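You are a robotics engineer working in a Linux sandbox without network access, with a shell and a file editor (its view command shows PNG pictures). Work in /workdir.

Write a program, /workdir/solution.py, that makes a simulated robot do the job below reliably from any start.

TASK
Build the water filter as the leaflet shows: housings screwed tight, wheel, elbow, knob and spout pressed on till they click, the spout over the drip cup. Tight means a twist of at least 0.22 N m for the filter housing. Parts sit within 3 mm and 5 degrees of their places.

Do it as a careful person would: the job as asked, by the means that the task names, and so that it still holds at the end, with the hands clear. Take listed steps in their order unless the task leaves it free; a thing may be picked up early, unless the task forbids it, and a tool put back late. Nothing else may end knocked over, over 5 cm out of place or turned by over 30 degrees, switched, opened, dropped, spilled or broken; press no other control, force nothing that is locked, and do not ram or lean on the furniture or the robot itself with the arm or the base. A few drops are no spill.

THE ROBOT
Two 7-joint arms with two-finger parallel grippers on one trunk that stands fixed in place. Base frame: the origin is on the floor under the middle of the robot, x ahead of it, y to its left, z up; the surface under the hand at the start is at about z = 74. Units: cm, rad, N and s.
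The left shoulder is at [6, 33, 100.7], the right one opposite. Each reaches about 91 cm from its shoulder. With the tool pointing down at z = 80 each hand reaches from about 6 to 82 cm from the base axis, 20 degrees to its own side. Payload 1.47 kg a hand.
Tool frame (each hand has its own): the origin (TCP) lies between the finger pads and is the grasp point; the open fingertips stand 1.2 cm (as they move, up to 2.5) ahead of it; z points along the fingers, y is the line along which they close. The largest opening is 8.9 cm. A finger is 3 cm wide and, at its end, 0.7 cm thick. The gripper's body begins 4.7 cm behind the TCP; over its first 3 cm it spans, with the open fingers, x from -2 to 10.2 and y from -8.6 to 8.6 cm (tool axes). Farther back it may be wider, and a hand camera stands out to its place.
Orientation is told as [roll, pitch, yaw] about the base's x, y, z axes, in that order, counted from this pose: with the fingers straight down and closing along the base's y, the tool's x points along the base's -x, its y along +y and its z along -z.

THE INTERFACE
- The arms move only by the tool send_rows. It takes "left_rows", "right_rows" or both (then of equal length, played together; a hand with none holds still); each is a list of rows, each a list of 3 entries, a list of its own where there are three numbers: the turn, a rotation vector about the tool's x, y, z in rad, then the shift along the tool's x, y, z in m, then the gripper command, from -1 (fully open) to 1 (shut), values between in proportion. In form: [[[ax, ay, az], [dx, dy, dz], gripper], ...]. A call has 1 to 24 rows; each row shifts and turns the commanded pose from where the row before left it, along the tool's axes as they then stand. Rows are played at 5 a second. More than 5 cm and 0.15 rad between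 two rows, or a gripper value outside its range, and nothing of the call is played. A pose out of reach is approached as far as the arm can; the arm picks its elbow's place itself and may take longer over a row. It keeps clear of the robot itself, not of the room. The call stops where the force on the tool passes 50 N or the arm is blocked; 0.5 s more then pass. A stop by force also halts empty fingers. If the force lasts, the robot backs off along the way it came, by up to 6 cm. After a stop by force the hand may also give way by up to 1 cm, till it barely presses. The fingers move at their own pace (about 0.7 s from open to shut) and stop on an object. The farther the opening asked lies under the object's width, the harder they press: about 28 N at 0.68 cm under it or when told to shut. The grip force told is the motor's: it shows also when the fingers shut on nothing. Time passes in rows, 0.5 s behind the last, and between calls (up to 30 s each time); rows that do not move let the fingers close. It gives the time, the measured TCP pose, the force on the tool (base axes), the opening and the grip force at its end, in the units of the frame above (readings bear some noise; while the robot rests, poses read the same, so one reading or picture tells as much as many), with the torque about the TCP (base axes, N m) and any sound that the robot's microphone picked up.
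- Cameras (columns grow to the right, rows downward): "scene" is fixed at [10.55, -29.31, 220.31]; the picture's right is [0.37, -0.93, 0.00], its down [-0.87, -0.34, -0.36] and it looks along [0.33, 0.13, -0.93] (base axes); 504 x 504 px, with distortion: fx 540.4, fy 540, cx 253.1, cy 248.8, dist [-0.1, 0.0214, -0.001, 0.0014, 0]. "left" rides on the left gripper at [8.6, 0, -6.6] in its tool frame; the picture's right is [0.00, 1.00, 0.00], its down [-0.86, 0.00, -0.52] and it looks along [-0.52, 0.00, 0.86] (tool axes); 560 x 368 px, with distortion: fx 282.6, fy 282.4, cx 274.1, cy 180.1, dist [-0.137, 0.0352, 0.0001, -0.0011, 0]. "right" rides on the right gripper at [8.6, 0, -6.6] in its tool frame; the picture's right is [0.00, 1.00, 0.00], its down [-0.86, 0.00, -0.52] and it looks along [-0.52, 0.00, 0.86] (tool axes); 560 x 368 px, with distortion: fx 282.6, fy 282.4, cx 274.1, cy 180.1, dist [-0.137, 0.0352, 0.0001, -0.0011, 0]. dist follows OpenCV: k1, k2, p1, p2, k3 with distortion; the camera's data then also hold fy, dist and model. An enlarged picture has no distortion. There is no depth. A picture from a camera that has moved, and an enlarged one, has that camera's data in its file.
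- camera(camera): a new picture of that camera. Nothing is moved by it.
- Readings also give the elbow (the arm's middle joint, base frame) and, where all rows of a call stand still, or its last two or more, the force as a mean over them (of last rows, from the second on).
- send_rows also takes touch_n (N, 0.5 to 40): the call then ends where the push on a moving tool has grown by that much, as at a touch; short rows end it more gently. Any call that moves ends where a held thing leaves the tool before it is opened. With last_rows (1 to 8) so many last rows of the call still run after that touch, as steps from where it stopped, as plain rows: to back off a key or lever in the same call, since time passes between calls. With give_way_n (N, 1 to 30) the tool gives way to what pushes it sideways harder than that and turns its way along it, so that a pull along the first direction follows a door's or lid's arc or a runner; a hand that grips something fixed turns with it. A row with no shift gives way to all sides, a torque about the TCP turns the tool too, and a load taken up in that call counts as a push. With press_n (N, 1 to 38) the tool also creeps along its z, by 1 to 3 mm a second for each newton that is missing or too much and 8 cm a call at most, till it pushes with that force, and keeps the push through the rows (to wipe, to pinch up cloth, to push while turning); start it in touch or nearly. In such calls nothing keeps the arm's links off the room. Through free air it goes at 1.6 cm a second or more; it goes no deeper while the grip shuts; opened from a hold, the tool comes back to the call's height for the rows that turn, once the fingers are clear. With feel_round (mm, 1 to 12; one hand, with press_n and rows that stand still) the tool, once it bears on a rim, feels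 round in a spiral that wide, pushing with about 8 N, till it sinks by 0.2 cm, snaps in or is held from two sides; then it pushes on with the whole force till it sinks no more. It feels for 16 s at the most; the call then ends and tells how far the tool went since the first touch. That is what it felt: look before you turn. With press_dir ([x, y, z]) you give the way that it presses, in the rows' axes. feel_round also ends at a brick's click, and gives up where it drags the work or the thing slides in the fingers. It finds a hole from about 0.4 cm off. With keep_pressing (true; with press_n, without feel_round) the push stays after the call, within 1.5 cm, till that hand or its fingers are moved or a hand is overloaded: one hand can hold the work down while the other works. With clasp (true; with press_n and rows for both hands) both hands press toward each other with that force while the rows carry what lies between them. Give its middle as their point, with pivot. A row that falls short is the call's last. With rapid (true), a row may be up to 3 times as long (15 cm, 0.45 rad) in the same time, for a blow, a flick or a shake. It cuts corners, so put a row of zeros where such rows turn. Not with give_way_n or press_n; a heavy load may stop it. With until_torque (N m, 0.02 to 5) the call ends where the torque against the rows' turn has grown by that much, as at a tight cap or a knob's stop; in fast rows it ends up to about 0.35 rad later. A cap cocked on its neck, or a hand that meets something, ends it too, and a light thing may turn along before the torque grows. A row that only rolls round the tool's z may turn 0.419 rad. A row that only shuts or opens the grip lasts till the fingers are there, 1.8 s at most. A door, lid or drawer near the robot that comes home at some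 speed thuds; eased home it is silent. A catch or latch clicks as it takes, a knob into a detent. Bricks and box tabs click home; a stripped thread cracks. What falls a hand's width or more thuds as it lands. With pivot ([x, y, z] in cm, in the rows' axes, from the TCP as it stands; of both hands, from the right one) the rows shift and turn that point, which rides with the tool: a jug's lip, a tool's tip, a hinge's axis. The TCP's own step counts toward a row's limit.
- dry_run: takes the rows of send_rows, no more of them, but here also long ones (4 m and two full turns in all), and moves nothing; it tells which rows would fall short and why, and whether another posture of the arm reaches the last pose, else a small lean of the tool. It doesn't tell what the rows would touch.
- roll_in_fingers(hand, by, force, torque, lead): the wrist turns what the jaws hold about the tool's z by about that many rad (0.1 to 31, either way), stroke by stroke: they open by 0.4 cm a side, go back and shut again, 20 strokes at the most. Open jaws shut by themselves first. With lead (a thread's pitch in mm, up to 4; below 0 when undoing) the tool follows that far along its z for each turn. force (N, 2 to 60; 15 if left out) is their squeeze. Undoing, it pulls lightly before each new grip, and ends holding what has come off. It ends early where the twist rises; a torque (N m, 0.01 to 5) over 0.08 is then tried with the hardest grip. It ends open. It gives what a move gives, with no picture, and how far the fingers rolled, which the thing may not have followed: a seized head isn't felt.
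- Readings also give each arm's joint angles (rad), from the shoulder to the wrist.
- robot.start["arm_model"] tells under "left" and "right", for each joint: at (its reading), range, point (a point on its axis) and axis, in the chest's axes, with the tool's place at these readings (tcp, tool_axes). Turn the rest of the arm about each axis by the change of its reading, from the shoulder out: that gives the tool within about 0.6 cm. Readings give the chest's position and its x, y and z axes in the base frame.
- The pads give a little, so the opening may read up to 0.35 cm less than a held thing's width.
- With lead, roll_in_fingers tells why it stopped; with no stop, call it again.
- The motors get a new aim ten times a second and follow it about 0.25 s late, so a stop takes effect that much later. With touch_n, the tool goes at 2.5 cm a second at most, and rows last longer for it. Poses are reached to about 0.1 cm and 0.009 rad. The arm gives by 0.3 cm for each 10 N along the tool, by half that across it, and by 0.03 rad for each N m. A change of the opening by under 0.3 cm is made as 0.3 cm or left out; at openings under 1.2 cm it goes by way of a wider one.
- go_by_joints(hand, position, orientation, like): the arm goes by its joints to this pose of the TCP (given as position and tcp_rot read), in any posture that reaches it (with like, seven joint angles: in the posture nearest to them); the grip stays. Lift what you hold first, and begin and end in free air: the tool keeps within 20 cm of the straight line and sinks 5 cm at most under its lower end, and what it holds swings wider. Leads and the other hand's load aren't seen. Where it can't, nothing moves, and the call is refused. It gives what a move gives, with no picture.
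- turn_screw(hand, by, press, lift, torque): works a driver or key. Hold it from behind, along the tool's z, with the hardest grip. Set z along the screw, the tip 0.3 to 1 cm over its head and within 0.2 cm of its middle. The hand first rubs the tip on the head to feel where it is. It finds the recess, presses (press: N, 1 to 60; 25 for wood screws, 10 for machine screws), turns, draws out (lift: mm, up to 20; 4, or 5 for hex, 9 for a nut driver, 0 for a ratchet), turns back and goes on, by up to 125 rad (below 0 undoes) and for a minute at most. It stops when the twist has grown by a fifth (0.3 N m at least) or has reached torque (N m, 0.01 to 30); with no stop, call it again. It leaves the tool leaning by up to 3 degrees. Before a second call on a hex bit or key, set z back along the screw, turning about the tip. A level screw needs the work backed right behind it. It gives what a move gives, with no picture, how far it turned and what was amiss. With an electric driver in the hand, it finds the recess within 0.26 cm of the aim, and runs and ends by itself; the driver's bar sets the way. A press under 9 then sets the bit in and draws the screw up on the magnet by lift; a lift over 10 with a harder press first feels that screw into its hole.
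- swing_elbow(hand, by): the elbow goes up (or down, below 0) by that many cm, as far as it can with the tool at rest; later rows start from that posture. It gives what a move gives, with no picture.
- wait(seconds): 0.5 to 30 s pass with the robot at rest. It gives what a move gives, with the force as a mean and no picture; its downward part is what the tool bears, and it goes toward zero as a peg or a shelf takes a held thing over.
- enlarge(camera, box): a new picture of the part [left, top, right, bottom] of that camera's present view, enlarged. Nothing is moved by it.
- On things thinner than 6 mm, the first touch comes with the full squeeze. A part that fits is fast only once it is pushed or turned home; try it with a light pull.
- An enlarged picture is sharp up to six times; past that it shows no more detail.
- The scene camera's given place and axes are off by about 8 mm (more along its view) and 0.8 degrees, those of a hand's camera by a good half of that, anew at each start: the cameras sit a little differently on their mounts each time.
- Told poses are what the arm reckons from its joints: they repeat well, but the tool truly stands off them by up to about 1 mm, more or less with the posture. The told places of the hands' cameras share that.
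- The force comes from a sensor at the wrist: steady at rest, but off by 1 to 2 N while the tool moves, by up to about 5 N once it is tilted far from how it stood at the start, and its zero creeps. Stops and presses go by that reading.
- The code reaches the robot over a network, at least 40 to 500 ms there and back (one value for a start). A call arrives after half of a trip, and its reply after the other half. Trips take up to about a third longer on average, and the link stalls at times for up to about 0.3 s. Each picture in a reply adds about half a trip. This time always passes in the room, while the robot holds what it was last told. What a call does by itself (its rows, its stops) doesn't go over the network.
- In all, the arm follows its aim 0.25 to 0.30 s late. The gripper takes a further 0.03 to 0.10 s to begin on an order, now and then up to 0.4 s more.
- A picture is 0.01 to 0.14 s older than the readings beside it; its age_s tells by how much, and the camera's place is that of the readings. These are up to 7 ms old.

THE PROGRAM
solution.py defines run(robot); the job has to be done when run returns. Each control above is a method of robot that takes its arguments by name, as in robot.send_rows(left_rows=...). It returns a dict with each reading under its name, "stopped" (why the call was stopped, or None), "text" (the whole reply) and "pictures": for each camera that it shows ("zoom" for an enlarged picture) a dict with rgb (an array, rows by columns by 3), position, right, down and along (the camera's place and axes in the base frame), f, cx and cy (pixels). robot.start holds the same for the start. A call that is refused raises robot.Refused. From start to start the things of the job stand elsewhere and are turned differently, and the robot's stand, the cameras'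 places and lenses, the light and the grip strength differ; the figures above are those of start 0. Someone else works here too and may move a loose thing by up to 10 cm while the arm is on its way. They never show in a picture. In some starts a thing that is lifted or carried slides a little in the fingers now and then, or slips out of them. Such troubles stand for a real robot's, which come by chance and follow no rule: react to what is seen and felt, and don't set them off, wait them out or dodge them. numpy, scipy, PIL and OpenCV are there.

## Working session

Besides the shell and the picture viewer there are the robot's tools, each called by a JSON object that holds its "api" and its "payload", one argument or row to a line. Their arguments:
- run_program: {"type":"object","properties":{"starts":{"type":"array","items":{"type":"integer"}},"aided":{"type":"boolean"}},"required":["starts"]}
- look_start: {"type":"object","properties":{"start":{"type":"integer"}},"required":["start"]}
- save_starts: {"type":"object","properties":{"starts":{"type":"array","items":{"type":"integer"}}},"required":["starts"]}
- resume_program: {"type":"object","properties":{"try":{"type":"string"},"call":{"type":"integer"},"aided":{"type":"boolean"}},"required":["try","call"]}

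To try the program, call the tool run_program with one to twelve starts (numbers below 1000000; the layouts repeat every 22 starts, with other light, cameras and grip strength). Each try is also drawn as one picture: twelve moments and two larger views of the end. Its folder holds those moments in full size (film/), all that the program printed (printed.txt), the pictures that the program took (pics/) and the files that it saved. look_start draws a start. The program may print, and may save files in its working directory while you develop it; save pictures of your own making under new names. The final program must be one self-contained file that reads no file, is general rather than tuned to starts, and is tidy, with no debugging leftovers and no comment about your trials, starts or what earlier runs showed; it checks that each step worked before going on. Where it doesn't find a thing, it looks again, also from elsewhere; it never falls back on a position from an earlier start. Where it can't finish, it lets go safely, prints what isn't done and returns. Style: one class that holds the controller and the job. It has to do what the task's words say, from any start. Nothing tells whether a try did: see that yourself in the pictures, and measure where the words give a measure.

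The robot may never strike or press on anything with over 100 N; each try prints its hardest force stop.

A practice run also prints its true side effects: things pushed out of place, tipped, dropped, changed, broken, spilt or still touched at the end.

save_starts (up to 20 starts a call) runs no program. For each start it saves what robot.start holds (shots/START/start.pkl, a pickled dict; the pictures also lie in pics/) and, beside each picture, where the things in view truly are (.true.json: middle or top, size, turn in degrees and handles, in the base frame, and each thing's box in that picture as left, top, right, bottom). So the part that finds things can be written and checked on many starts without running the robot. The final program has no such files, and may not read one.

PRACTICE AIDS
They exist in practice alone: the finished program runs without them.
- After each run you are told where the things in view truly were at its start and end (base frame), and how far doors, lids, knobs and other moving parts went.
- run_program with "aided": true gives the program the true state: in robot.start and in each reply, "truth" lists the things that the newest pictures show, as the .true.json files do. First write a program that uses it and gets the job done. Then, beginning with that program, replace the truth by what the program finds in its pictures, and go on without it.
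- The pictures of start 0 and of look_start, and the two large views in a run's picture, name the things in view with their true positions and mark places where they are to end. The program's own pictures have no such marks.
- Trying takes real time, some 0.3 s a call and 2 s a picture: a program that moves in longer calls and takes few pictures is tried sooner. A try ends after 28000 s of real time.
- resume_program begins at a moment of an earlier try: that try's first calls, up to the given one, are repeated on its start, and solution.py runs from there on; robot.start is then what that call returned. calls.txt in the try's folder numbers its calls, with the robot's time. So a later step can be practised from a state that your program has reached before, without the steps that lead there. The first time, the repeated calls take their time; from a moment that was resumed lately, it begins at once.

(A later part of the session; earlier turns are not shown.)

```bash
cd /workdir; cat src/c_vision.py
```

```text
# ---------------------------------------------------------------- pictures

def camera_of(picture):
    axes = np.column_stack([picture["right"], picture["down"], picture["along"]])
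    return pose(picture["position"], Rotation.from_matrix(axes).as_matrix())


def tones_of(rgb):
    return np.log(np.float32(rgb) + 8) @ np.float32([[1 / 3, 1, -0.5], [1 / 3, 0, 1], [1 / 3, -1, -0.5]])


def lens_of(picture, tool):
    """A hand camera: its told place, its error there, and how like each colour its pixel values are."""
    tones = tones_of(picture["rgb"][::3, ::3].reshape(-1, 3))
    wood = np.median(tones[tones[:, 1] > np.percentile(tones[:, 1], 90) - 0.25], 0)
    tones = tones_of(np.indices((64, 64, 64)).reshape(3, -1).T * 4 + 1.5) - wood
    likeness = [np.exp(-0.5 * np.square((tones - mean) / deviation).sum(1)) for mean, deviation in COLOURS.values()]
    return SimpleNamespace(told=inverse(tool) @ camera_of(picture), error=np.zeros(6),
                           likeness=np.uint8(255 * np.column_stack(likeness)))


def view_of(picture, lens, tool, gap):
    """A picture with its told camera pose, its edge field and the part that the fingers leave clear."""
    logs = np.log(cv2.GaussianBlur(picture["rgb"].astype(np.float32), (0, 0), 1.0) + 25)
    gx, gy = (cv2.Sobel(logs, cv2.CV_32F, dx, 1 - dx, scale=1 / 8) for dx in (1, 0))
    xx, xy, yy = ((a * b).mean(2) for a, b in ((gx, gx), (gx, gy), (gy, gy)))
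    grain = np.float32(2.5 * np.median(xx + yy) + 1e-5)
    view = SimpleNamespace(rgb=cv2.GaussianBlur(picture["rgb"], (0, 0), 0.6), lens=lens, tool=tool, blockers=[],
                           edges=np.dstack([xx - yy, 2 * xy, xx + yy]) / grain, told=camera_of(picture),
                           dist=picture["dist"], focal=np.array([picture["f"], picture["fy"]]),
                           middle=np.array([picture["cx"], picture["cy"]]), clear=np.ones(logs.shape[:2], np.uint8))
    view.clear = clear_of(view, [(shape_of(fingers(gap)), tool)])
    return view


def clear_of(view, placed):
    """The view's mask of clear pixels, less those that the placed shapes cover."""
    covered = np.zeros_like(view.clear)
    for shape, frame in placed:
        for solid in shape.solids:
            outline = pixels_of(view, carry(frame, skin(shape_of([solid]), solid.half.max() / 2)))
            outline = outline[np.abs(outline).max(1) < 2000].round().astype(np.int32)
            if len(outline):
                cv2.fillConvexPoly(covered, cv2.convexHull(outline), 1)
    return view.clear & cv2.erode(1 - covered, np.ones((7, 7)), borderValue=0)


def colours_at(view, pixels):
    """How like each of the colours the picture is at the pixels, from 0 to 255."""
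    red, green, blue = np.moveaxis(sample(view.rgb, pixels).astype(np.int32) >> 2, -1, 0)
    return view.lens.likeness.take(red << 12 | green << 6 | blue, axis=0)


def camera_in(view):
    """Where the camera truly was, by what is known of its lens's place on the hand."""
    return view.told @ twisted(view.lens.error)


def pixels_of(view, points, camera=None):
    """Where points show in a view; those that it cannot show are put far outside it."""
    local = carry(inverse(camera_in(view) if camera is None else camera), points)
    x, y = np.moveaxis(local[..., :2] / local[..., 2:].clip(1e-3), -1, 0).clip(-50, 50)
    r2 = x * x + y * y
    k1, k2, p1, p2, _ = view.dist
    gain = 1 + r2 * (k1 + k2 * r2)
    bent = np.stack([x * gain + 2 * p1 * x * y + p2 * (r2 + 2 * x * x),
                     y * gain + 2 * p2 * x * y + p1 * (r2 + 2 * y * y)], -1)
    return np.where((r2 < 2.5)[..., None], bent * view.focal + view.middle, -1e4)


def sample(image, pixels):
    grid = pixels.astype(np.float32)
    return cv2.remap(image, grid if grid.ndim == 3 else grid[None], None, cv2.INTER_LINEAR)


def unblocked(view, points):
    """Which points lie in the picture, with neither the fingers nor a known thing before them."""
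    if not len(points):
        return np.zeros(0, bool)
    free = sample(view.clear, pixels_of(view, points))[0] > 0
    eye, middle = camera_in(view)[:3, 3], points.mean(0)
    sight = eye + np.linspace(0, 1, 30)[:, None] * (middle - eye)
    for shape, frame in view.blockers:
        back = inverse(frame)
        if distance_to(shape, carry(back, sight)).min() < np.linalg.norm(points - middle, axis=1).max() + 1:
            free &= ~hidden(shape, carry(back, points), carry(back, eye), -0.08)
    return free


def visible_edges(view, shape, frame, spacing):
    """The shape's edges that this view should show: points, pixels and picture normals."""
    eye = carry(inverse(frame), camera_in(view)[:3, 3])
    if spacing not in shape.creases:
        shape.creases[spacing] = creases(shape, spacing)
    points, tangents = (np.vstack(pair) for pair in zip(shape.creases[spacing], limbs(shape, eye, spacing)))
    shown = ~hidden(shape, points, eye)
    points, tangents = carry(frame, points[shown]), tangents[shown] @ frame[:3, :3].T
    pixels = pixels_of(view, points)
    ahead = pixels_of(view, points + 0.01 * tangents) - pixels
    shown = unblocked(view, points)
    return points[shown], pixels[shown], unit(ahead[shown])[:, ::-1] * [1, -1]


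def edge_strength(view, pixels, normals):
    """Contrast across the normals, and all contrast, in units of the picture's grain."""
    field = sample(view.edges, pixels)
    nx, ny = normals[:, :1], normals[:, 1:]
    return field[..., 0] * (nx * nx - ny * ny) + field[..., 1] * 2 * nx * ny, field[..., 2]


def edge_agreement(view, pixels, normals):
    across, total = edge_strength(view, pixels, normals)
    return across / (total + 3)


def nudged(frame, twist, pivot):
    """The frame after a shift twist[:3] and a turn twist[3:] about the pivot."""
    return pose(pivot + twist[:3], turn(twist[3:])) @ pose(-pivot) @ frame


def fit_edges(views, shape, frame, freedoms, reach, spacing=0.25, lenses=()):
    """Moves a pose till the shape's edges lie on those in the views.

    freedoms are twists about the shape's middle, each as long as the pose may be off that way;
    reach is how far edges are sought. The places of the given lenses on their hands are fitted too.
    Returns the pose and the share of edge points that found an edge.
    """
    freedoms = np.reshape(freedoms, (-1, 6))
    start, pivot = frame, carry(frame, shape.frames[:, :3, 3].mean(0))
    own, play = len(freedoms), np.array([0.45] * 3 + [0.007] * 3)
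    values = np.concatenate([np.zeros(own), *(lens.error / play for lens in lenses)])
    for width in reach * np.array([1, 0.5, 0.25, 0.12]):
        rows, offsets, strengths, scales = [], [], [], []
        for view in views:
            points, pixels, normals = visible_edges(view, shape, frame, spacing)
            if len(points) < 5:
                continue
            scale = view.focal[0] / np.linalg.norm(points - camera_in(view)[:3, 3], axis=1).mean()
            moved = [pixels_of(view, carry(nudged(np.eye(4), 1e-3 * twist, pivot), points)) for twist in freedoms]
            moved += [pixels_of(view, points, camera_in(view) @ twisted(1e-3 * twist)) if lens is view.lens else pixels
                      for lens in lenses for twist in np.diag(play)]
            rows.append(np.stack([((m - pixels) * normals).sum(1) for m in moved], 1) * 1e3 / scale)
            steps = np.linspace(-1, 1, 41) * max(2.5 * width * scale, 4)
            across = edge_strength(view, pixels[:, None] + steps[:, None] * normals[:, None], normals)[0]
            before, peak, after = across[:, :-2], across[:, 1:-1], across[:, 2:]
            fine = 0.5 * (before - after) / np.minimum(before - 2 * peak + after, -1e-6)
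            offsets.append((steps[1:-1] + fine.clip(-1, 1) * (steps[1] - steps[0])) / scale)
            strengths.append(np.where((peak > before) & (peak >= after), peak.clip(0) / (peak.clip(0) + 8), 0))
            scales.append(np.full((len(points), 1), max(width, 0.7 / scale, 0.03)))
        if not rows:
            return start, 0.0
        rows, offsets, strengths, scales = (np.vstack(v) for v in (rows, offsets, strengths, scales))
        change = np.zeros_like(values)
        for _ in range(6):
            weights = strengths * np.exp(-0.5 * ((offsets - (rows @ change)[:, None]) / scales) ** 2)
            found = weights.max(1)
            goal = (weights ** 2 * offsets).sum(1) / ((weights ** 2).sum(1) + 1e-9)
            trust = found / (found + 0.25) / scales[:, 0] ** 2 * spacing / 2
            change = np.linalg.solve(rows.T @ (rows * trust[:, None]) + np.eye(len(values)),
                                     rows.T @ (goal * trust) - values)
        values += change
        frame = nudged(start, values[:own] @ freedoms, pivot)
        for lens, error in zip(lenses, values[own:].reshape(-1, 6)):
            lens.error = error * play
    return frame, found.mean()


def freedoms_of(shifts=(), turns=()):
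    return [np.r_[s, 0, 0, 0] for s in shifts] + [np.r_[0, 0, 0, t] for t in turns]


# ---------------------------------------------------------------- finding things

MAP_LOW, MAP_CELL, MAP_SIZE = np.array([22.0, -72.0]), 0.4, (211, 341)
MAP_INDICES = np.moveaxis(np.indices(MAP_SIZE), 0, -1)
MAP = MAP_LOW + MAP_CELL * MAP_INDICES


def from_above(view, height):
    """Where the map's cells show in the view, at a height over the table, and how steeply."""
    knots = np.insert(MAP[::5, ::5], 2, TABLE + height, -1)
    found = np.dstack([pixels_of(view, knots), unit(camera_in(view)[:3, 3] - knots)[..., 2]])
    found = sample(np.float32(found), MAP_INDICES[..., ::-1] / 5)
    return found[..., :2], found[..., 2]


def map_cells(points):
    cells = np.round((points[..., :2] - MAP_LOW) / MAP_CELL).astype(int).clip(0, np.subtract(MAP_SIZE, 1))
    return cells[..., 0], cells[..., 1]


def unexplained(view, things, room):
    """The view's mask of pixels that show neither fingers, nor known things, nor the room."""
    rows, columns = view.clear.shape
    pixels = np.moveaxis(np.mgrid[2:columns:4, 2:rows:4], 0, -1).swapaxes(0, 1)
    rays = cv2.undistortPoints(((pixels - view.middle) / view.focal).reshape(-1, 1, 2), np.eye(3), np.array(view.dist))
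    camera = camera_in(view)
    rays = np.insert(rays.reshape(pixels.shape), 2, 1, -1) @ camera[:3, :3].T
    open_table = room[map_cells(camera[:3, 3] + rays * (TABLE - camera[2, 3]) / rays[..., 2:].clip(None, -0.01))] == 0
    open_table = cv2.resize(np.uint8(open_table), (columns, rows), interpolation=cv2.INTER_NEAREST)
    return open_table & clear_of(view, [(thing.kind.shape, thing.frame) for thing in things])


def colour_maps(views, things, room):
    """A function that gives, for a height, the views' mean likeness of each map cell to each colour."""
    masks = [unexplained(view, things, cv2.erode(room, square(7))) for view in views]

    @cache
    def maps_at(height):
        total, weights = 0, 0.15
        for view, mask in zip(views, masks):
            pixels, steepness = from_above(view, height)
            weight = sample(mask, pixels) * steepness ** 3
            total, weights = total + colours_at(view, pixels) * weight[..., None], weights + weight
        return np.moveaxis(total / weights[..., None], -1, 0).astype(np.uint8, order="C")
    return maps_at


def template_of(kind, rest):
    """Points on a resting thing's top and underside, and points round it, with colours and weights."""
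    points = carry(rest, kind.shape.skin)
    order = np.argsort(points[:, 2])
    low = points[:, :2].min(0) - 2
    cells = np.round((points[:, :2] - low) / 0.25).astype(int)
    top, bottom = np.full((2, *cells.max(0) + 9), -1)
    top[tuple(cells[order].T)], bottom[tuple(cells[order[::-1]].T)] = order, order[::-1]
    inside, outside = (0.25 * cv2.distanceTransform(np.uint8(mask), cv2.DIST_L2, 3) for mask in (top >= 0, top < 0))
    shuffled, core = np.random.default_rng(0).permutation, inside >= min(0.45, inside.max())
    own = shuffled(np.r_[top[core], top[core], bottom[core]])[:int(14 + 1.2 * core.sum() ** 0.5)]
    around = low + 0.25 * shuffled(np.argwhere((outside > 0.7) & (outside < 1.3)))[:len(own)]
    return (np.vstack([points[own], np.c_[around, points[own, 2]]]), np.tile(kind.shape.tints[own], 2),
            np.repeat([1, -0.7], len(own)) / len(own))


def is_round(kind, frame):
    return kind.symmetry > 2 and abs(frame[2, 2]) > 0.99


def proposals(maps_at, kind, allowed):
    """For each spot where the colours fit a kind of thing, best first: its cell and likely poses."""
    scores, poses = [], []
    for rest in kind.rests:
        points, tints, weights = template_of(kind, rest)
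        middle = points[weights > 0].mean(0) * [1, 1, 0]
        sector = 2 * np.pi / (kind.symmetry if rest[2, 2] > 0.99 else 1)
        step = np.clip(2.6 / np.ptp(points, axis=0).max(), 0.07, 0.4)
        for yaw in [0] if is_round(kind, rest) else np.arange(0, sector, step):
            placing = yawed((0, 0, 0), yaw) @ pose(-middle)
            corners = 60 - np.round(carry(placing, points)[:, :2] / MAP_CELL).astype(int)
            score = np.zeros(np.add(MAP_SIZE, 120), np.float32)
            for (x, y), height, tint, weight in zip(corners, points[:, 2], tints, np.float32(weights)):
                score[x:x + MAP_SIZE[0], y:y + MAP_SIZE[1]] += maps_at(round(height))[tint] * weight
            scores.append(np.uint8(score[60:-60, 60:-60].clip(0)))
            poses.append(placing @ rest)
    scores = np.array(scores)
    best = cv2.blur(np.float32(scores.max(0)), (2, 2))
    peaks = np.argwhere((best == cv2.dilate(best, square(3))) & allowed & (best > 10))
    for x, y in sorted(peaks, key=lambda cell: -best[tuple(cell)]):
        chosen = []
        for index in np.argsort(-scores[:, max(x - 1, 0):x + 2, max(y - 1, 0):y + 2].max((1, 2)).astype(int)):
            frame = shifted(poses[index], (*MAP[x, y], TABLE))
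            if is_round(kind, frame) or len(chosen) < 8 and all(np.abs(frame - other).max() > 0.55 for other in chosen):
                chosen.append(frame)
        yield (x, y), chosen


def agreement(views, kind, frame):
    """How well the views bear out a thing at this pose, by its colours and its edges, from 0 to 1."""
    scores, weights = [], []
    for view in views:
        _, pixels, normals = visible_edges(view, kind.shape, frame, 0.3)
        eye, points = carry(inverse(frame), camera_in(view)[:3, 3]), kind.shape.skin[:200]
        shown = np.flatnonzero(~hidden(kind.shape, points, eye) & unblocked(view, carry(frame, points)))
        if len(pixels) > 8 and len(shown) > 5:
            likeness = colours_at(view, pixels_of(view, carry(frame, points[shown])))[0]
            likeness = likeness[np.arange(len(shown)), kind.shape.tints[shown]]
            near = pixels[:, None] + np.array([-1, 0, 1])[:, None] * normals[:, None]
            scores.append([likeness.mean() / 255, edge_agreement(view, near, normals).max(1).mean()])
            weights.append(len(pixels) / np.linalg.norm(eye))
    colour, edges = np.average(scores, 0, weights) if scores else (0, 0)
    return min(colour / 0.35, 1) * edges


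def best_views(views, frame, kind, count=3):
    """The views that show most of a thing, and from nearest."""
    points = carry(frame, kind.shape.skin[:30])
    worth = np.array([unblocked(view, points).mean() ** 2 / np.linalg.norm(view.told[:3, 3] - points[0]) for view in views])
    return [views[index] for index in np.argsort(-worth)[:count] if worth[index] > 0]


def square(size):
    return np.ones((2 * round(size / MAP_CELL / 2) + 1,) * 2, np.uint8)


def bare_table(views, things=()):
    """Which map cells some view shows as wood, and which ones the things hide in all views."""
    wood, framed, seen = np.zeros((3, *MAP_SIZE), bool)
    for view in views:
        pixels, steepness = from_above(view, 0)
        clear = clear_of(view, [(thing.kind.shape, thing.frame) for thing in things])
        shown = (sample(view.clear, pixels) > 0) & (steepness > 0.45)
        wood |= shown & (colours_at(view, pixels)[..., 0] > 70)
        framed, seen = framed | shown, seen | shown & (sample(clear, pixels) > 0)
    return cv2.morphologyEx(np.uint8(wood), cv2.MORPH_OPEN, square(0.8)) > 0, framed & ~seen


def room_of(wood):
    """Heights over the table of the walls and of the leaflets that lean in front of the back wall."""
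    broad = cv2.morphologyEx(np.uint8(wood), cv2.MORPH_OPEN, square(3)) > 0
    x, y = np.moveaxis(MAP, -1, 0)
    right = np.percentile(np.where(broad, y, 0).min(1)[broad.any(1)], 25)
    back = np.percentile(np.where(broad, x, 0).max(0)[broad.any(0)], 85)
    walls = (y < right) | (x > back)
    covered = cv2.morphologyEx(np.uint8(~wood & ~walls & (x > back - 24)), cv2.MORPH_OPEN, square(13)) > 0
    depth = np.cumsum(covered, 0) * MAP_CELL
    return np.where(walls, 130, np.where(depth > 0, (1 + 2.5 * depth).clip(None, 30), 0)).astype(np.float32)


def searched(views, kind, frame, shifts, turns):
    """The pose, among these small changes of it, at which the thing's edges are best borne out; and how well."""
    pivot = carry(frame, kind.shape.skin[:200].mean(0))
    scores, count = np.zeros((len(turns), len(shifts))) - 0.3 * np.linalg.norm(shifts, axis=1), 20
    for view in views:
        points, pixels, normals = visible_edges(view, kind.shape, frame, kind.shape.half.max() ** 0.5 / 4)
        if len(points) > 8:
            moves = pixels_of(view, points.mean(0) + shifts) - pixels_of(view, points.mean(0))
            count += len(points)
            for index, twist in enumerate(turns):
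                turned = pixels_of(view, carry(nudged(np.eye(4), np.r_[0, 0, 0, twist], pivot), points))
                scores[index] += edge_agreement(view, turned[:, None] + moves, normals).sum(0)
    index, shift = np.unravel_index(scores.argmax(), scores.shape)
    return nudged(frame, np.r_[shifts[shift], turns[index]], pivot), scores.max() / count


def grid_of(reach, step, first=X, second=Y):
    steps = np.arange(-round(reach / step), round(reach / step) + 1) * step
    return np.array([a * first + b * second for a in steps for b in steps if np.hypot(a, b) < reach + step / 2])


def settled(views, kind, frames, reach):
    """The pose, near one of these, at which a thing rests in the views; and how well they bear it out."""
    views, shifts = best_views(views, frames[0], kind), grid_of(reach, 0.25)
    step = min(0.8 / np.ptp(kind.shape.skin[:200], axis=0).max(), 0.14)
    rough = [searched(views, kind, frame, shifts, np.outer([0] if is_round(kind, frame) else range(-2, 3), Z * step))
             for frame in frames]
    fits = []
    for frame, _ in sorted(rough, key=lambda pair: -pair[1])[:2]:
        freedoms = freedoms_of([0.3 * X, 0.3 * Y], [] if is_round(kind, frame) else [Z * step])
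        frame = fit_edges(views, kind.shape, frame, freedoms, 0.25, kind.shape.half.max() ** 0.5 / 6)[0]
        fits.append((frame, agreement(views, kind, frame)))
    return max(fits, key=lambda pair: pair[1])


def footprints(things, margin):
    """The map cells that the things stand over, or within the margin of."""
    covered = np.zeros(MAP_SIZE, np.uint8)
    for thing in things:
        covered[map_cells(carry(thing.frame, thing.kind.shape.skin))] = 1
    return cv2.dilate(covered, square(2 * margin)) > 0


SURE, LIKELY = 0.5, 0.28


def find(views, maps_at, kind, count, allowed):
    """Up to count things of a kind that the views show, the surest first."""
    tried, taken = [], ~allowed
    for cell, frames in proposals(maps_at, kind, allowed):
        if taken[cell]:
            continue
        frame, score = settled(views, kind, frames, 1.25)
        tried.append(thing_at(kind, frame, score))
        if score > SURE:
            taken = taken | footprints(tried[-1:], 1.2)
        if sum(thing.score > SURE for thing in tried) == count or len(tried) == 2 * count + 5:
            break
    found = []
    for thing in sorted(tried, key=lambda thing: -thing.score):
        if thing.score > LIKELY and not (footprints([thing], 0) & footprints(found, 0)).sum() > 20:
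            found.append(thing)
    return found[:count]
```

```bash
cd /workdir; cat src/d_planning.py src/e_robot.py
```

```text
# ---------------------------------------------------------------- arms

LEVERS = np.array([60, 60, 45, 45, 25, 25, 12])
BALL_POINTS = unit(np.array([X, -X, Y, -Y, -Z, X - Z, -X - Z, Y - Z, -Y - Z]))


def arm_of(start, hand):
    """An arm's joints as twists in the base frame, and balls that cover its links."""
    model = start["arm_model"][hand]
    chest = pose(start["chest position"], np.transpose(start["chest axes"]))
    points, axes = carry(chest, model["point"]), unit(np.array(model["axis"]) @ chest[:3, :3].T)
    twists = np.zeros((7, 4, 4))
    twists[:, :3, :3], twists[:, :3, 3] = np.cross(np.eye(3), axes[:, None]), np.cross(points, axes)
    tool = chest @ pose(model["tcp"], Rotation.from_matrix(np.transpose(model["tool_axes"])).as_matrix())
    side = 1 if hand == "left" else -1
    shoulder, elbow, wrist, flange = points[[1, 3, 5, 6]]
    fore, out = axes[4] * np.sign(axes[4] @ (wrist - elbow)), side * axes
    runs = [(2, (shoulder + points[2]) / 2, points[2], 6.0, 3), (3, elbow, elbow + 7.5 * out[3], 5.2, 2),
            (3, elbow + 7 * out[3], wrist - 20 * fore, 5.2, 3), (3, wrist - 16 * fore, wrist - 13 * fore, 5.0, 2),
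            (4, wrist - 13 * fore + 2 * out[5], wrist + 6 * out[5], 4.5, 4), (5, wrist, wrist + 3 * out[5], 4.8, 2),
            (5, flange - 11 * tool[:3, 2], flange, 4.6, 3)]
    link, middle, radius = (np.array(column) for column in zip(*(
        (link, middle, radius) for link, a, b, radius, count in runs for middle in np.linspace(a, b, count))))
    return SimpleNamespace(side=side, shoulder=shoulder, rest=np.array(model["at"]), twists=twists, tool=tool,
                           limits=np.transpose(model["range"]) + [[0.1], [-0.1]], points=points, axes=axes,
                           link=link, middle=middle, radius=radius)


def link_motions(arm, joints):
    """How each link has moved from the arm's rest, for a list of postures."""
    change = (np.atleast_2d(joints) - arm.rest)[..., None, None]
    motions = np.eye(4) + np.sin(change) * arm.twists + (1 - np.cos(change)) * (arm.twists @ arm.twists)
    for index in range(1, 7):
        motions[:, index] = motions[:, index - 1] @ motions[:, index]
    return motions


def tools_at(arm, joints):
    return link_motions(arm, joints)[:, 6] @ arm.tool


def arm_points(arm, joints):
    motions = link_motions(arm, joints)[:, arm.link]
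    middles = (motions[..., :3, :3] @ arm.middle[..., None])[..., 0] + motions[..., :3, 3]
    return (middles[:, :, None] + arm.radius[:, None, None] * BALL_POINTS).reshape(len(middles), -1, 3)


def solve_joints(arm, tools, joints, swivel=None, rounds=12):
    """Postures near the given ones that reach the tool poses, and whether they do.

    With swivel, the third joint is drawn to that angle and the last one may wrap round.
    """
    joints = np.array(np.broadcast_to(joints, (len(tools), 7)))
    low, high = arm.limits.copy()
    if swivel is not None:
        low[6], high[6] = -np.inf, np.inf
    for count in range(rounds):
        motions = link_motions(arm, joints)
        reached = motions[:, 6] @ arm.tool
        axes = (motions[..., :3, :3] @ arm.axes[..., None])[..., 0]
        points = (motions[..., :3, :3] @ arm.points[..., None])[..., 0] + motions[..., :3, 3]
        jacobian = np.concatenate([np.cross(axes, reached[:, None, :3, 3] - points) / 30, axes], -1)
        twist = Rotation.from_matrix(tools[:, :3, :3] @ reached[:, :3, :3].swapaxes(1, 2)).as_rotvec()
        error = np.c_[(tools[:, :3, 3] - reached[:, :3, 3]) / 30, twist]
        step = np.zeros_like(joints)
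        if swivel is not None and count < rounds - 5:
            step[:, 2] = swivel - joints[:, 2]
        wanted = error[..., None] - jacobian.swapaxes(1, 2) @ step[..., None]
        step += (jacobian @ np.linalg.solve(jacobian.swapaxes(1, 2) @ jacobian + 1e-3 * np.eye(6), wanted))[..., 0]
        joints = (joints + step / np.abs(step / 0.5).max(1, keepdims=True).clip(1)).clip(low, high)
    joints[:, 6] = (joints[:, 6] + np.pi) % (2 * np.pi) - np.pi
    return joints, (np.linalg.norm(error, axis=1) < 0.003) & (np.abs(joints[:, 6]) <= arm.limits[1, 6] + 1e-6)


def first_guess(arm, tools):
    """Rough postures with the elbow up, from which the tool poses can be solved."""
    away = tools[:, :3, 3] - 22 * tools[:, :3, 2] - arm.shoulder
    stretch = np.linalg.norm(away, axis=1) / 70
    joints = np.zeros((len(tools), 7))
    joints[:, 0] = -arm.side * np.arctan2(away[:, 1], away[:, 0])
    joints[:, 1], joints[:, 3], joints[:, 5] = 1.6 * stretch - 0.8, 3.2 - 2.2 * stretch, 1.2
    relative = tools_at(arm, joints)[:, :3, :3].swapaxes(1, 2) @ tools[:, :3, :3]
    sense = np.sign(arm.axes[6] @ arm.tool[:3, 2])
    joints[:, 6] = sense * np.arctan2(relative[:, 1, 0] - relative[:, 0, 1], relative[:, 0, 0] + relative[:, 1, 1])
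    return joints


# ---------------------------------------------------------------- room to move

FLOOR_LOW, FLOOR_CELL, FLOOR_SIZE = np.array([-30.0, -90.0]), 0.25, np.array([560, 720])
MARGINS = np.array([0.15, 0.5, 1.0, 2.0])
BLOCKED = 1000.0


def cells_of(points):
    cells = ((points[..., :2] - FLOOR_LOW) / FLOOR_CELL).astype(int).clip(0, FLOOR_SIZE - 1)
    return cells[..., 0], cells[..., 1]


def relief_of(ground, things):
    """The height of all that stands on each cell of the table, widened by each of the margins."""
    heights = ground.copy()
    for thing in things:
        points = carry(thing.frame, thing.kind.shape.skin)
        np.maximum.at(heights, cells_of(points), points[:, 2].astype(np.float32))
    sizes = 2 * np.round(MARGINS / FLOOR_CELL - 0.15).astype(int) + 1
    return np.dstack([cv2.dilate(heights, cv2.getStructuringElement(cv2.MORPH_ELLIPSE, (n, n))) for n in sizes])


def crowding(relief, points, costs=(BLOCKED, 3.0, 1.0, 0.3), above=0.05):
    """For each set of points, the cost of the margins that it does not keep."""
    return (relief[cells_of(points)] + above > points[..., 2:]).any(-2) @ np.array(costs)


def spread(tools, points):
    return points @ tools[:, :3, :3].swapaxes(1, 2) + tools[:, None, :3, 3]


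def postures_for(arm, relief, tools, nearby=()):
    """The best posture for each tool pose, and its cost.

    nearby holds lists of poses which the arm must also reach from there, by rows.
    """
    swivels = np.array([0.0, -0.6, 0.6])
    count = len(tools)
    tools, swivel = np.tile(tools, (len(swivels), 1, 1)), np.repeat(swivels, count)
    joints, reached = solve_joints(arm, tools, first_guess(arm, tools), swivel, 18)
    costs = np.where(reached, 0.4 * np.abs(swivel), BLOCKED)
    for others in (None, *nearby):
        live = np.flatnonzero(costs < BLOCKED)
        if not len(live):
            break
        there = joints[live]
        if others is not None:
            there, reached = solve_joints(arm, others[live % count], there, rounds=6)
            costs[live] += BLOCKED * (~reached | (np.abs(there - joints[live]).max(1) > 0.9))
        strain = 4 * (0.75 - there[:, 3]).clip(0) + 2 * (np.abs(there[:, 6]) - 2.6).clip(0)
        costs[live] += (crowding(relief, arm_points(arm, there), (BLOCKED, BLOCKED, 6, 2), 1.0) + strain) / (1 + len(nearby))
    best = costs.reshape(-1, count).argmin(0) * count + np.arange(count)
    return joints[best], np.where(costs[best] < BLOCKED / 4, costs[best], BLOCKED)


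def parked(joints):
    """A folded posture in front of the arm's own shoulder."""
    return np.array([0.1, -0.55, 0.0, 2.3, 0.0, 1.45, np.clip(joints[6], -2.6, 2.6)])


def ways_out(arm, joints):
    """Postures through which a move can leave or reach this one: higher, and nearer the shoulder."""
    tool, home = tools_at(arm, [joints, parked(joints)])
    inward = (home - tool)[:3, 3] * [1, 1, 0]
    tools = np.array([shifted(tool, Z * up + inward * share)
                      for up, share in ((6, 0), (14, 0), (6, 0.15), (14, 0.15), (22, 0.15), (14, 0.4), (24, 0.4))])
    postures, reached = solve_joints(arm, tools, joints, rounds=8)
    return [joints, *postures[reached], parked(joints)]


def effort(first, second):
    return np.linalg.norm((second - first) * LEVERS, axis=-1)


def routes_between(arm, relief, start, goal, carried):
    """Lists of postures that lead from start to goal, the clearest and shortest first."""
    @cache
    def cost_of(first, second):
        first, second = np.array(first), np.array(second)
        length = effort(first, second)
        steps = np.linspace(first, second, int(length / 2.5) + 2)[1:]
        hand = crowding(relief, spread(tools_at(arm, steps), carried), (BLOCKED, 60, 25, 10), 1.5)
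        links = crowding(relief, arm_points(arm, steps), (BLOCKED, 200, 25, 5), 2.0)
        return (length > 0) * (length + 8 + hand.sum() + links.sum())

    routes = [(start, a, b, goal) for a in ways_out(arm, start) for b in ways_out(arm, goal)]
    ranked = []
    for length, index in sorted((effort(np.array(r[:-1]), np.array(r[1:])).sum(), i) for i, r in enumerate(routes)):
        if len(ranked) > 2 and length > ranked[2][0]:
            break
        route = routes[index]
        ranked = sorted(ranked + [(sum(cost_of(tuple(a), tuple(b)) for a, b in zip(route, route[1:])), index)])
    return [(cost, routes[index]) for cost, index in ranked[:3]]


# ---------------------------------------------------------------- choosing grasps

HOVER = 7.0


def turns_of(kind):
    """The turns about its own axis that leave a thing the same."""
    return np.array([yawed((0, 0, 0), 2 * np.pi * index / kind.symmetry) for index in range(kind.symmetry)])


def way_up(tools):
    """The steepest way by which open jaws can leave what stands between them."""
    return unit(Z - tools[..., :3, 1] * tools[..., 2:3, 1])


def raised(tools, rise):
    tools = tools.copy()
    tools[..., :3, 3] += rise * way_up(tools)
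    return tools


def within_reach(arm, tools):
    """A quick test that rules out most tool poses that the arm cannot take."""
    wrists = tools[..., :3, 3] - 22 * tools[..., :3, 2]
    return ((np.abs(tools[..., 2, 1]) < 0.6) & (tools[..., 2, 2] < 0.1) & (arm.side * tools[..., 1, 3] > -CROSSING)
            & (np.linalg.norm(wrists - arm.shoulder, axis=-1) < 73))


def reach_for(arm, relief, frames, grasps, plays, rise):
    """For each grasp, the best of the frames to use it at: its cost, its index and the posture above it.

    The jaws are to have room when open by each of the plays; by a third one only if that can be.
    """
    tools = np.array([frames @ grasp.tool for grasp in grasps])
    costs = BLOCKED * ~within_reach(arm, tools) + 1.5 * (1 + tools[..., 2, 2]) + 3 * np.abs(tools[..., 2, 1])
    for grasp, row, there in zip(grasps, costs, tools):
        for play, worst in zip(plays, (BLOCKED, BLOCKED, 3.0)):
            live, fingers_at = row < BLOCKED, hand_points(min(grasp.width + play, WIDEST))[:-len(BODY_POINTS)]
            row[live] += crowding(relief, spread(there[live], fingers_at), (worst, 0.8, 0.3, 0.1))
        for share in (0, 0.4, 1):
            live = (row < BLOCKED) & ((share == 0) | (np.abs(there[:, 2, 1]) > 0.1))
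            row[live] += crowding(relief, spread(raised(there[live], share * rise), BODY_POINTS), (0, BLOCKED, 3, 0.7), 0.5)
    live, joints = costs < BLOCKED, np.zeros((*costs.shape, 7))
    if live.any():
        joints[live], strain = postures_for(arm, relief, raised(tools[live], rise), [tools[live]])
        costs[live] += strain
    best = costs.argmin(1)
    return costs.min(1), best, joints[np.arange(len(grasps)), best]


def best_move(arms, thing, here, goals=None, there=None, rise=HOVER, most_lean=np.pi):
    """The best way for one hand to take a thing and, with goals, bring it to one of them; or None.

    here and there are the reliefs that hold at both ends.
    """
    frames, moves = thing.frame @ turns_of(thing.kind), []
    for hand, arm in arms.items():
        grasps = [grasp for grasp in thing.kind.grasps if grasp.lean <= most_lean and all(
            within_reach(arm, ends @ grasp.tool).any() for ends in (frames, goals) if ends is not None)]
        for batch in (grasps[first:first + 8] for first in range(0, len(grasps), 8)):
            if moves and min(move.cost for move in moves) < batch[0].cost + 2:
                break
            costs, starts, postures = reach_for(arm, here, frames, batch, (0, 1.0, 2.4), HOVER)
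            live, ends = np.flatnonzero(costs < BLOCKED), np.zeros(len(batch), int)
            if len(live) and goals is not None:
                leaving, ends[live], _ = reach_for(arm, there, goals, [batch[index] for index in live], (0, 0.7), rise)
                costs[live] += leaving
            moves += [SimpleNamespace(cost=cost + grasp.cost, hand=hand, grasp=grasp, frame=frames[start], joints=joints, end=end)
                      for cost, grasp, start, joints, end in zip(costs, batch, starts, postures, ends) if cost < BLOCKED]
    return min(moves, key=lambda move: move.cost, default=None)


def ground_of(views, things, room):
    """The heights of the table and of all on it that is not of the kit."""
    wood, hidden_cells = bare_table(views, things)
    unknown = cv2.morphologyEx(np.uint8(~wood & ~hidden_cells & ~footprints(things, 1.0)), cv2.MORPH_OPEN, square(2.5))
    unknown = (unknown > 0) & (MAP[..., 0] > 34) | (MAP[..., 1] > 46) & (MAP[..., 0] > 48) & ~footprints(things, 2.5)
    heights = np.float32(np.maximum(room, 11 * unknown))
    rings = [thing.frame[:2, 3] for thing in things if thing.kind is RING and thing.frame[2, 3] > TABLE + 1]
    if len(rings) > 1:
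        first, last = max(product(rings, rings), key=lambda pair: np.linalg.norm(pair[0] - pair[1]))
        along, across = np.moveaxis((MAP - (first + last) / 2) @ turn(Z * heading(last - first))[:2, :2], -1, 0)
        heights[(np.abs(along) < np.linalg.norm(last - first) / 2 + 4) & (np.abs(across) < 1.9)] = 1.2
    return TABLE + on_floor(heights)


def on_floor(heights):
    """A map of heights, spread over the finer cells of the floor."""
    return heights[map_cells(FLOOR_LOW + FLOOR_CELL * (np.moveaxis(np.indices(FLOOR_SIZE), 0, -1) + 0.5))]


# ---------------------------------------------------------------- the robot and its job

class Failure(Exception):
    """A step did not work."""


class FilterBuilder:
    def __init__(self, robot):
        self.robot, self.state = robot, robot.start
        self.arms = {hand: arm_of(robot.start, hand) for hand in HANDS}
        self.openings = dict.fromkeys(HANDS, WIDEST)
        self.lenses = {hand: lens_of(robot.start["pictures"][hand], self.tool(hand)) for hand in HANDS}
        self.things = []
        self.load = None
        self.ground = np.full(FLOOR_SIZE, 200, np.float32)
        (x0, x1), (y0, y1) = cells_of(np.array([[-30, -48], [78, 50]]))
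        self.ground[x0:x1, y0:y1] = TABLE + 16

    # ------------------------------------------------------------ moving

    def call(self, control, **arguments):
        reply = getattr(self.robot, control)(**arguments)
        self.state = {**self.state, **reply}
        return reply

    def tool(self, hand):
        axes = Rotation.from_euler("xyz", self.state[f"{hand}_tcp_rot"]).as_matrix() @ FINGERS_DOWN
        return pose(self.state[f"{hand}_position"], axes)

    def joints(self, hand):
        return np.array(self.state[f"{hand}_joint angles"])

    def gap(self, hand):
        return self.state[f"{hand}_finger_gap"]

    def others(self, *left_out):
        return [thing for thing in self.things if not any(thing is other for other in left_out)]

    def relief(self, *left_out):
        return relief_of(self.ground, self.others(self.load, *left_out))

    def send(self, hand, steps, **options):
        """Plays turns and shifts in the tool's axes; tells why they stopped, if they did."""
        grip = float(np.clip(1 - 2 * self.openings[hand] / WIDEST, -1, 1))
        rows = [[[float(a) for a in twist], [float(d) / 100 for d in shift], grip] for twist, shift in steps]
        for first in range(0, len(rows), 24):
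            if self.call("send_rows", **{f"{hand}_rows": rows[first:first + 24]}, **options)["stopped"]:
                break
        return self.state["stopped"]

    def glide(self, hand, goal, step=2.5, **options):
        """Moves the tool on a straight line."""
        tool = self.tool(hand)
        twist, shift = turn_vector(tool[:3, :3].T @ goal[:3, :3]), (goal - tool)[:3, 3] @ tool[:3, :3]
        count = int(max(np.linalg.norm(shift) / step, np.linalg.norm(twist) / 0.12)) + 1
        steps = [(twist / count, shift @ turn(twist * index / count) / count) for index in range(count)]
        return self.send(hand, steps, **options)

    def set_opening(self, hand, opening):
        self.openings[hand] = np.clip(opening, 0, WIDEST)
        self.send(hand, [STILL])

    def travel(self, hand, joints, tool=None):
        """Takes the arm to a posture, clear of all that is known to be in the way."""
        for other in HANDS:
            if other != hand and np.abs(parked(self.joints(other)) - self.joints(other))[:6].max() > 0.1:
                self.follow(other, parked(self.joints(other)), None)
        self.follow(hand, joints, tool)

    def follow(self, hand, goal, tool):
        arm, carried = self.arms[hand], hand_points(self.gap(hand))[::2]
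        if self.load is not None and self.load.hand == hand:
            carried = np.vstack([carried, carry(self.load.in_hand, self.load.kind.shape.skin[:300])])
        for attempt in range(3):
            routes = routes_between(arm, self.relief(), self.joints(hand), goal, carried)
            route = routes[min(attempt, len(routes) - 1)][1]
            self.note("route", hand, [round(cost) for cost, _ in routes])
            stops = [stop for a, b in zip(route, route[1:]) if effort(a, b) > 0
                     for stop in np.linspace(a, b, int(np.abs(b - a)[:6].max() / 1.3) + 2)[1:]]
            tools = tools_at(arm, stops)
            if tool is not None:
                tools[-1] = tool
            try:
                for stop, there in zip(stops, tools):
                    angles = Rotation.from_matrix(there[:3, :3] @ FINGERS_DOWN).as_euler("xyz")
                    if self.call("go_by_joints", hand=hand, position=there[:3, 3].tolist(),
                                 orientation=angles.tolist(), like=stop.tolist())["stopped"]:
                        raise Failure(f"the {hand} arm was stopped on its way")
                return
            except self.robot.Refused as refusal:
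                self.note("refused", refusal)
        raise Failure(f"the {hand} arm found no way")

    # ------------------------------------------------------------ looking

    def picture(self, hand):
        """A new view from a hand's camera."""
        picture = self.call("camera", camera=hand)["pictures"][hand]
        if self.load is not None:
            self.load.frame = self.tool(self.load.hand) @ self.load.in_hand
        return view_of(picture, self.lenses[hand], self.tool(hand), self.gap(hand))

    def look_at(self, point, distance, hands=HANDS, earlier=()):
        """A view of the point: from overhead where that can be, and unlike the earlier ones."""
        ways = [Z] + [turn(Z * around) @ turn(Y * lean) @ Z for lean in (0.35, 0.7) for around in EIGHTHS]
        cameras = np.array([pose(point + distance * way, axes_along(-way, turn(Z * roll) @ Y) @ turn(-0.1 * X))
                            for way in ways for roll in EIGHTHS])
        relief, options = self.relief(), []
        sight = point + (cameras[:, None, :3, 3] - point) * np.linspace(0.2, 1, 25)[:, None]
        costs = 4 * (1 + cameras[:, 2, 2]) + crowding(self.relief()[..., :1] * (len(self.things) > 0), sight, [6.0])
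        for view in earlier:
            costs += 4 * (1 - np.linalg.norm(cameras[:, :3, 3] - view.told[:3, 3], axis=1) / (0.6 * distance)).clip(0)
            costs += 1.5 * (cameras[:, :3, 0] @ view.told[:3, 0]).clip(0)
        for hand in hands:
            arm, tools = self.arms[hand], cameras @ inverse(self.lenses[hand].told)
            total = costs + 2 * (1 + tools[:, 2, 2]) + BLOCKED * (arm.side * tools[:, 1, 3] < -CROSSING)
            total += crowding(relief, spread(tools, hand_points(self.gap(hand))[::3]), (0, 0, BLOCKED, 5), 3.0)
            live = np.flatnonzero(total < BLOCKED)
            if len(live):
                joints, strain = postures_for(arm, relief, tools[live])
                total = total[live] + strain + effort(self.joints(hand), joints) / 80
                options.append((total.min(), hand, joints[total.argmin()], tools[live[total.argmin()]]))
        cost, hand, joints, tool = min(options, key=lambda option: option[0], default=(BLOCKED,) * 4)
        if cost >= BLOCKED:
            raise Failure(f"no view of {np.round(point[:2])}")
        self.travel(hand, joints, tool)
        return self.picture(hand)
```

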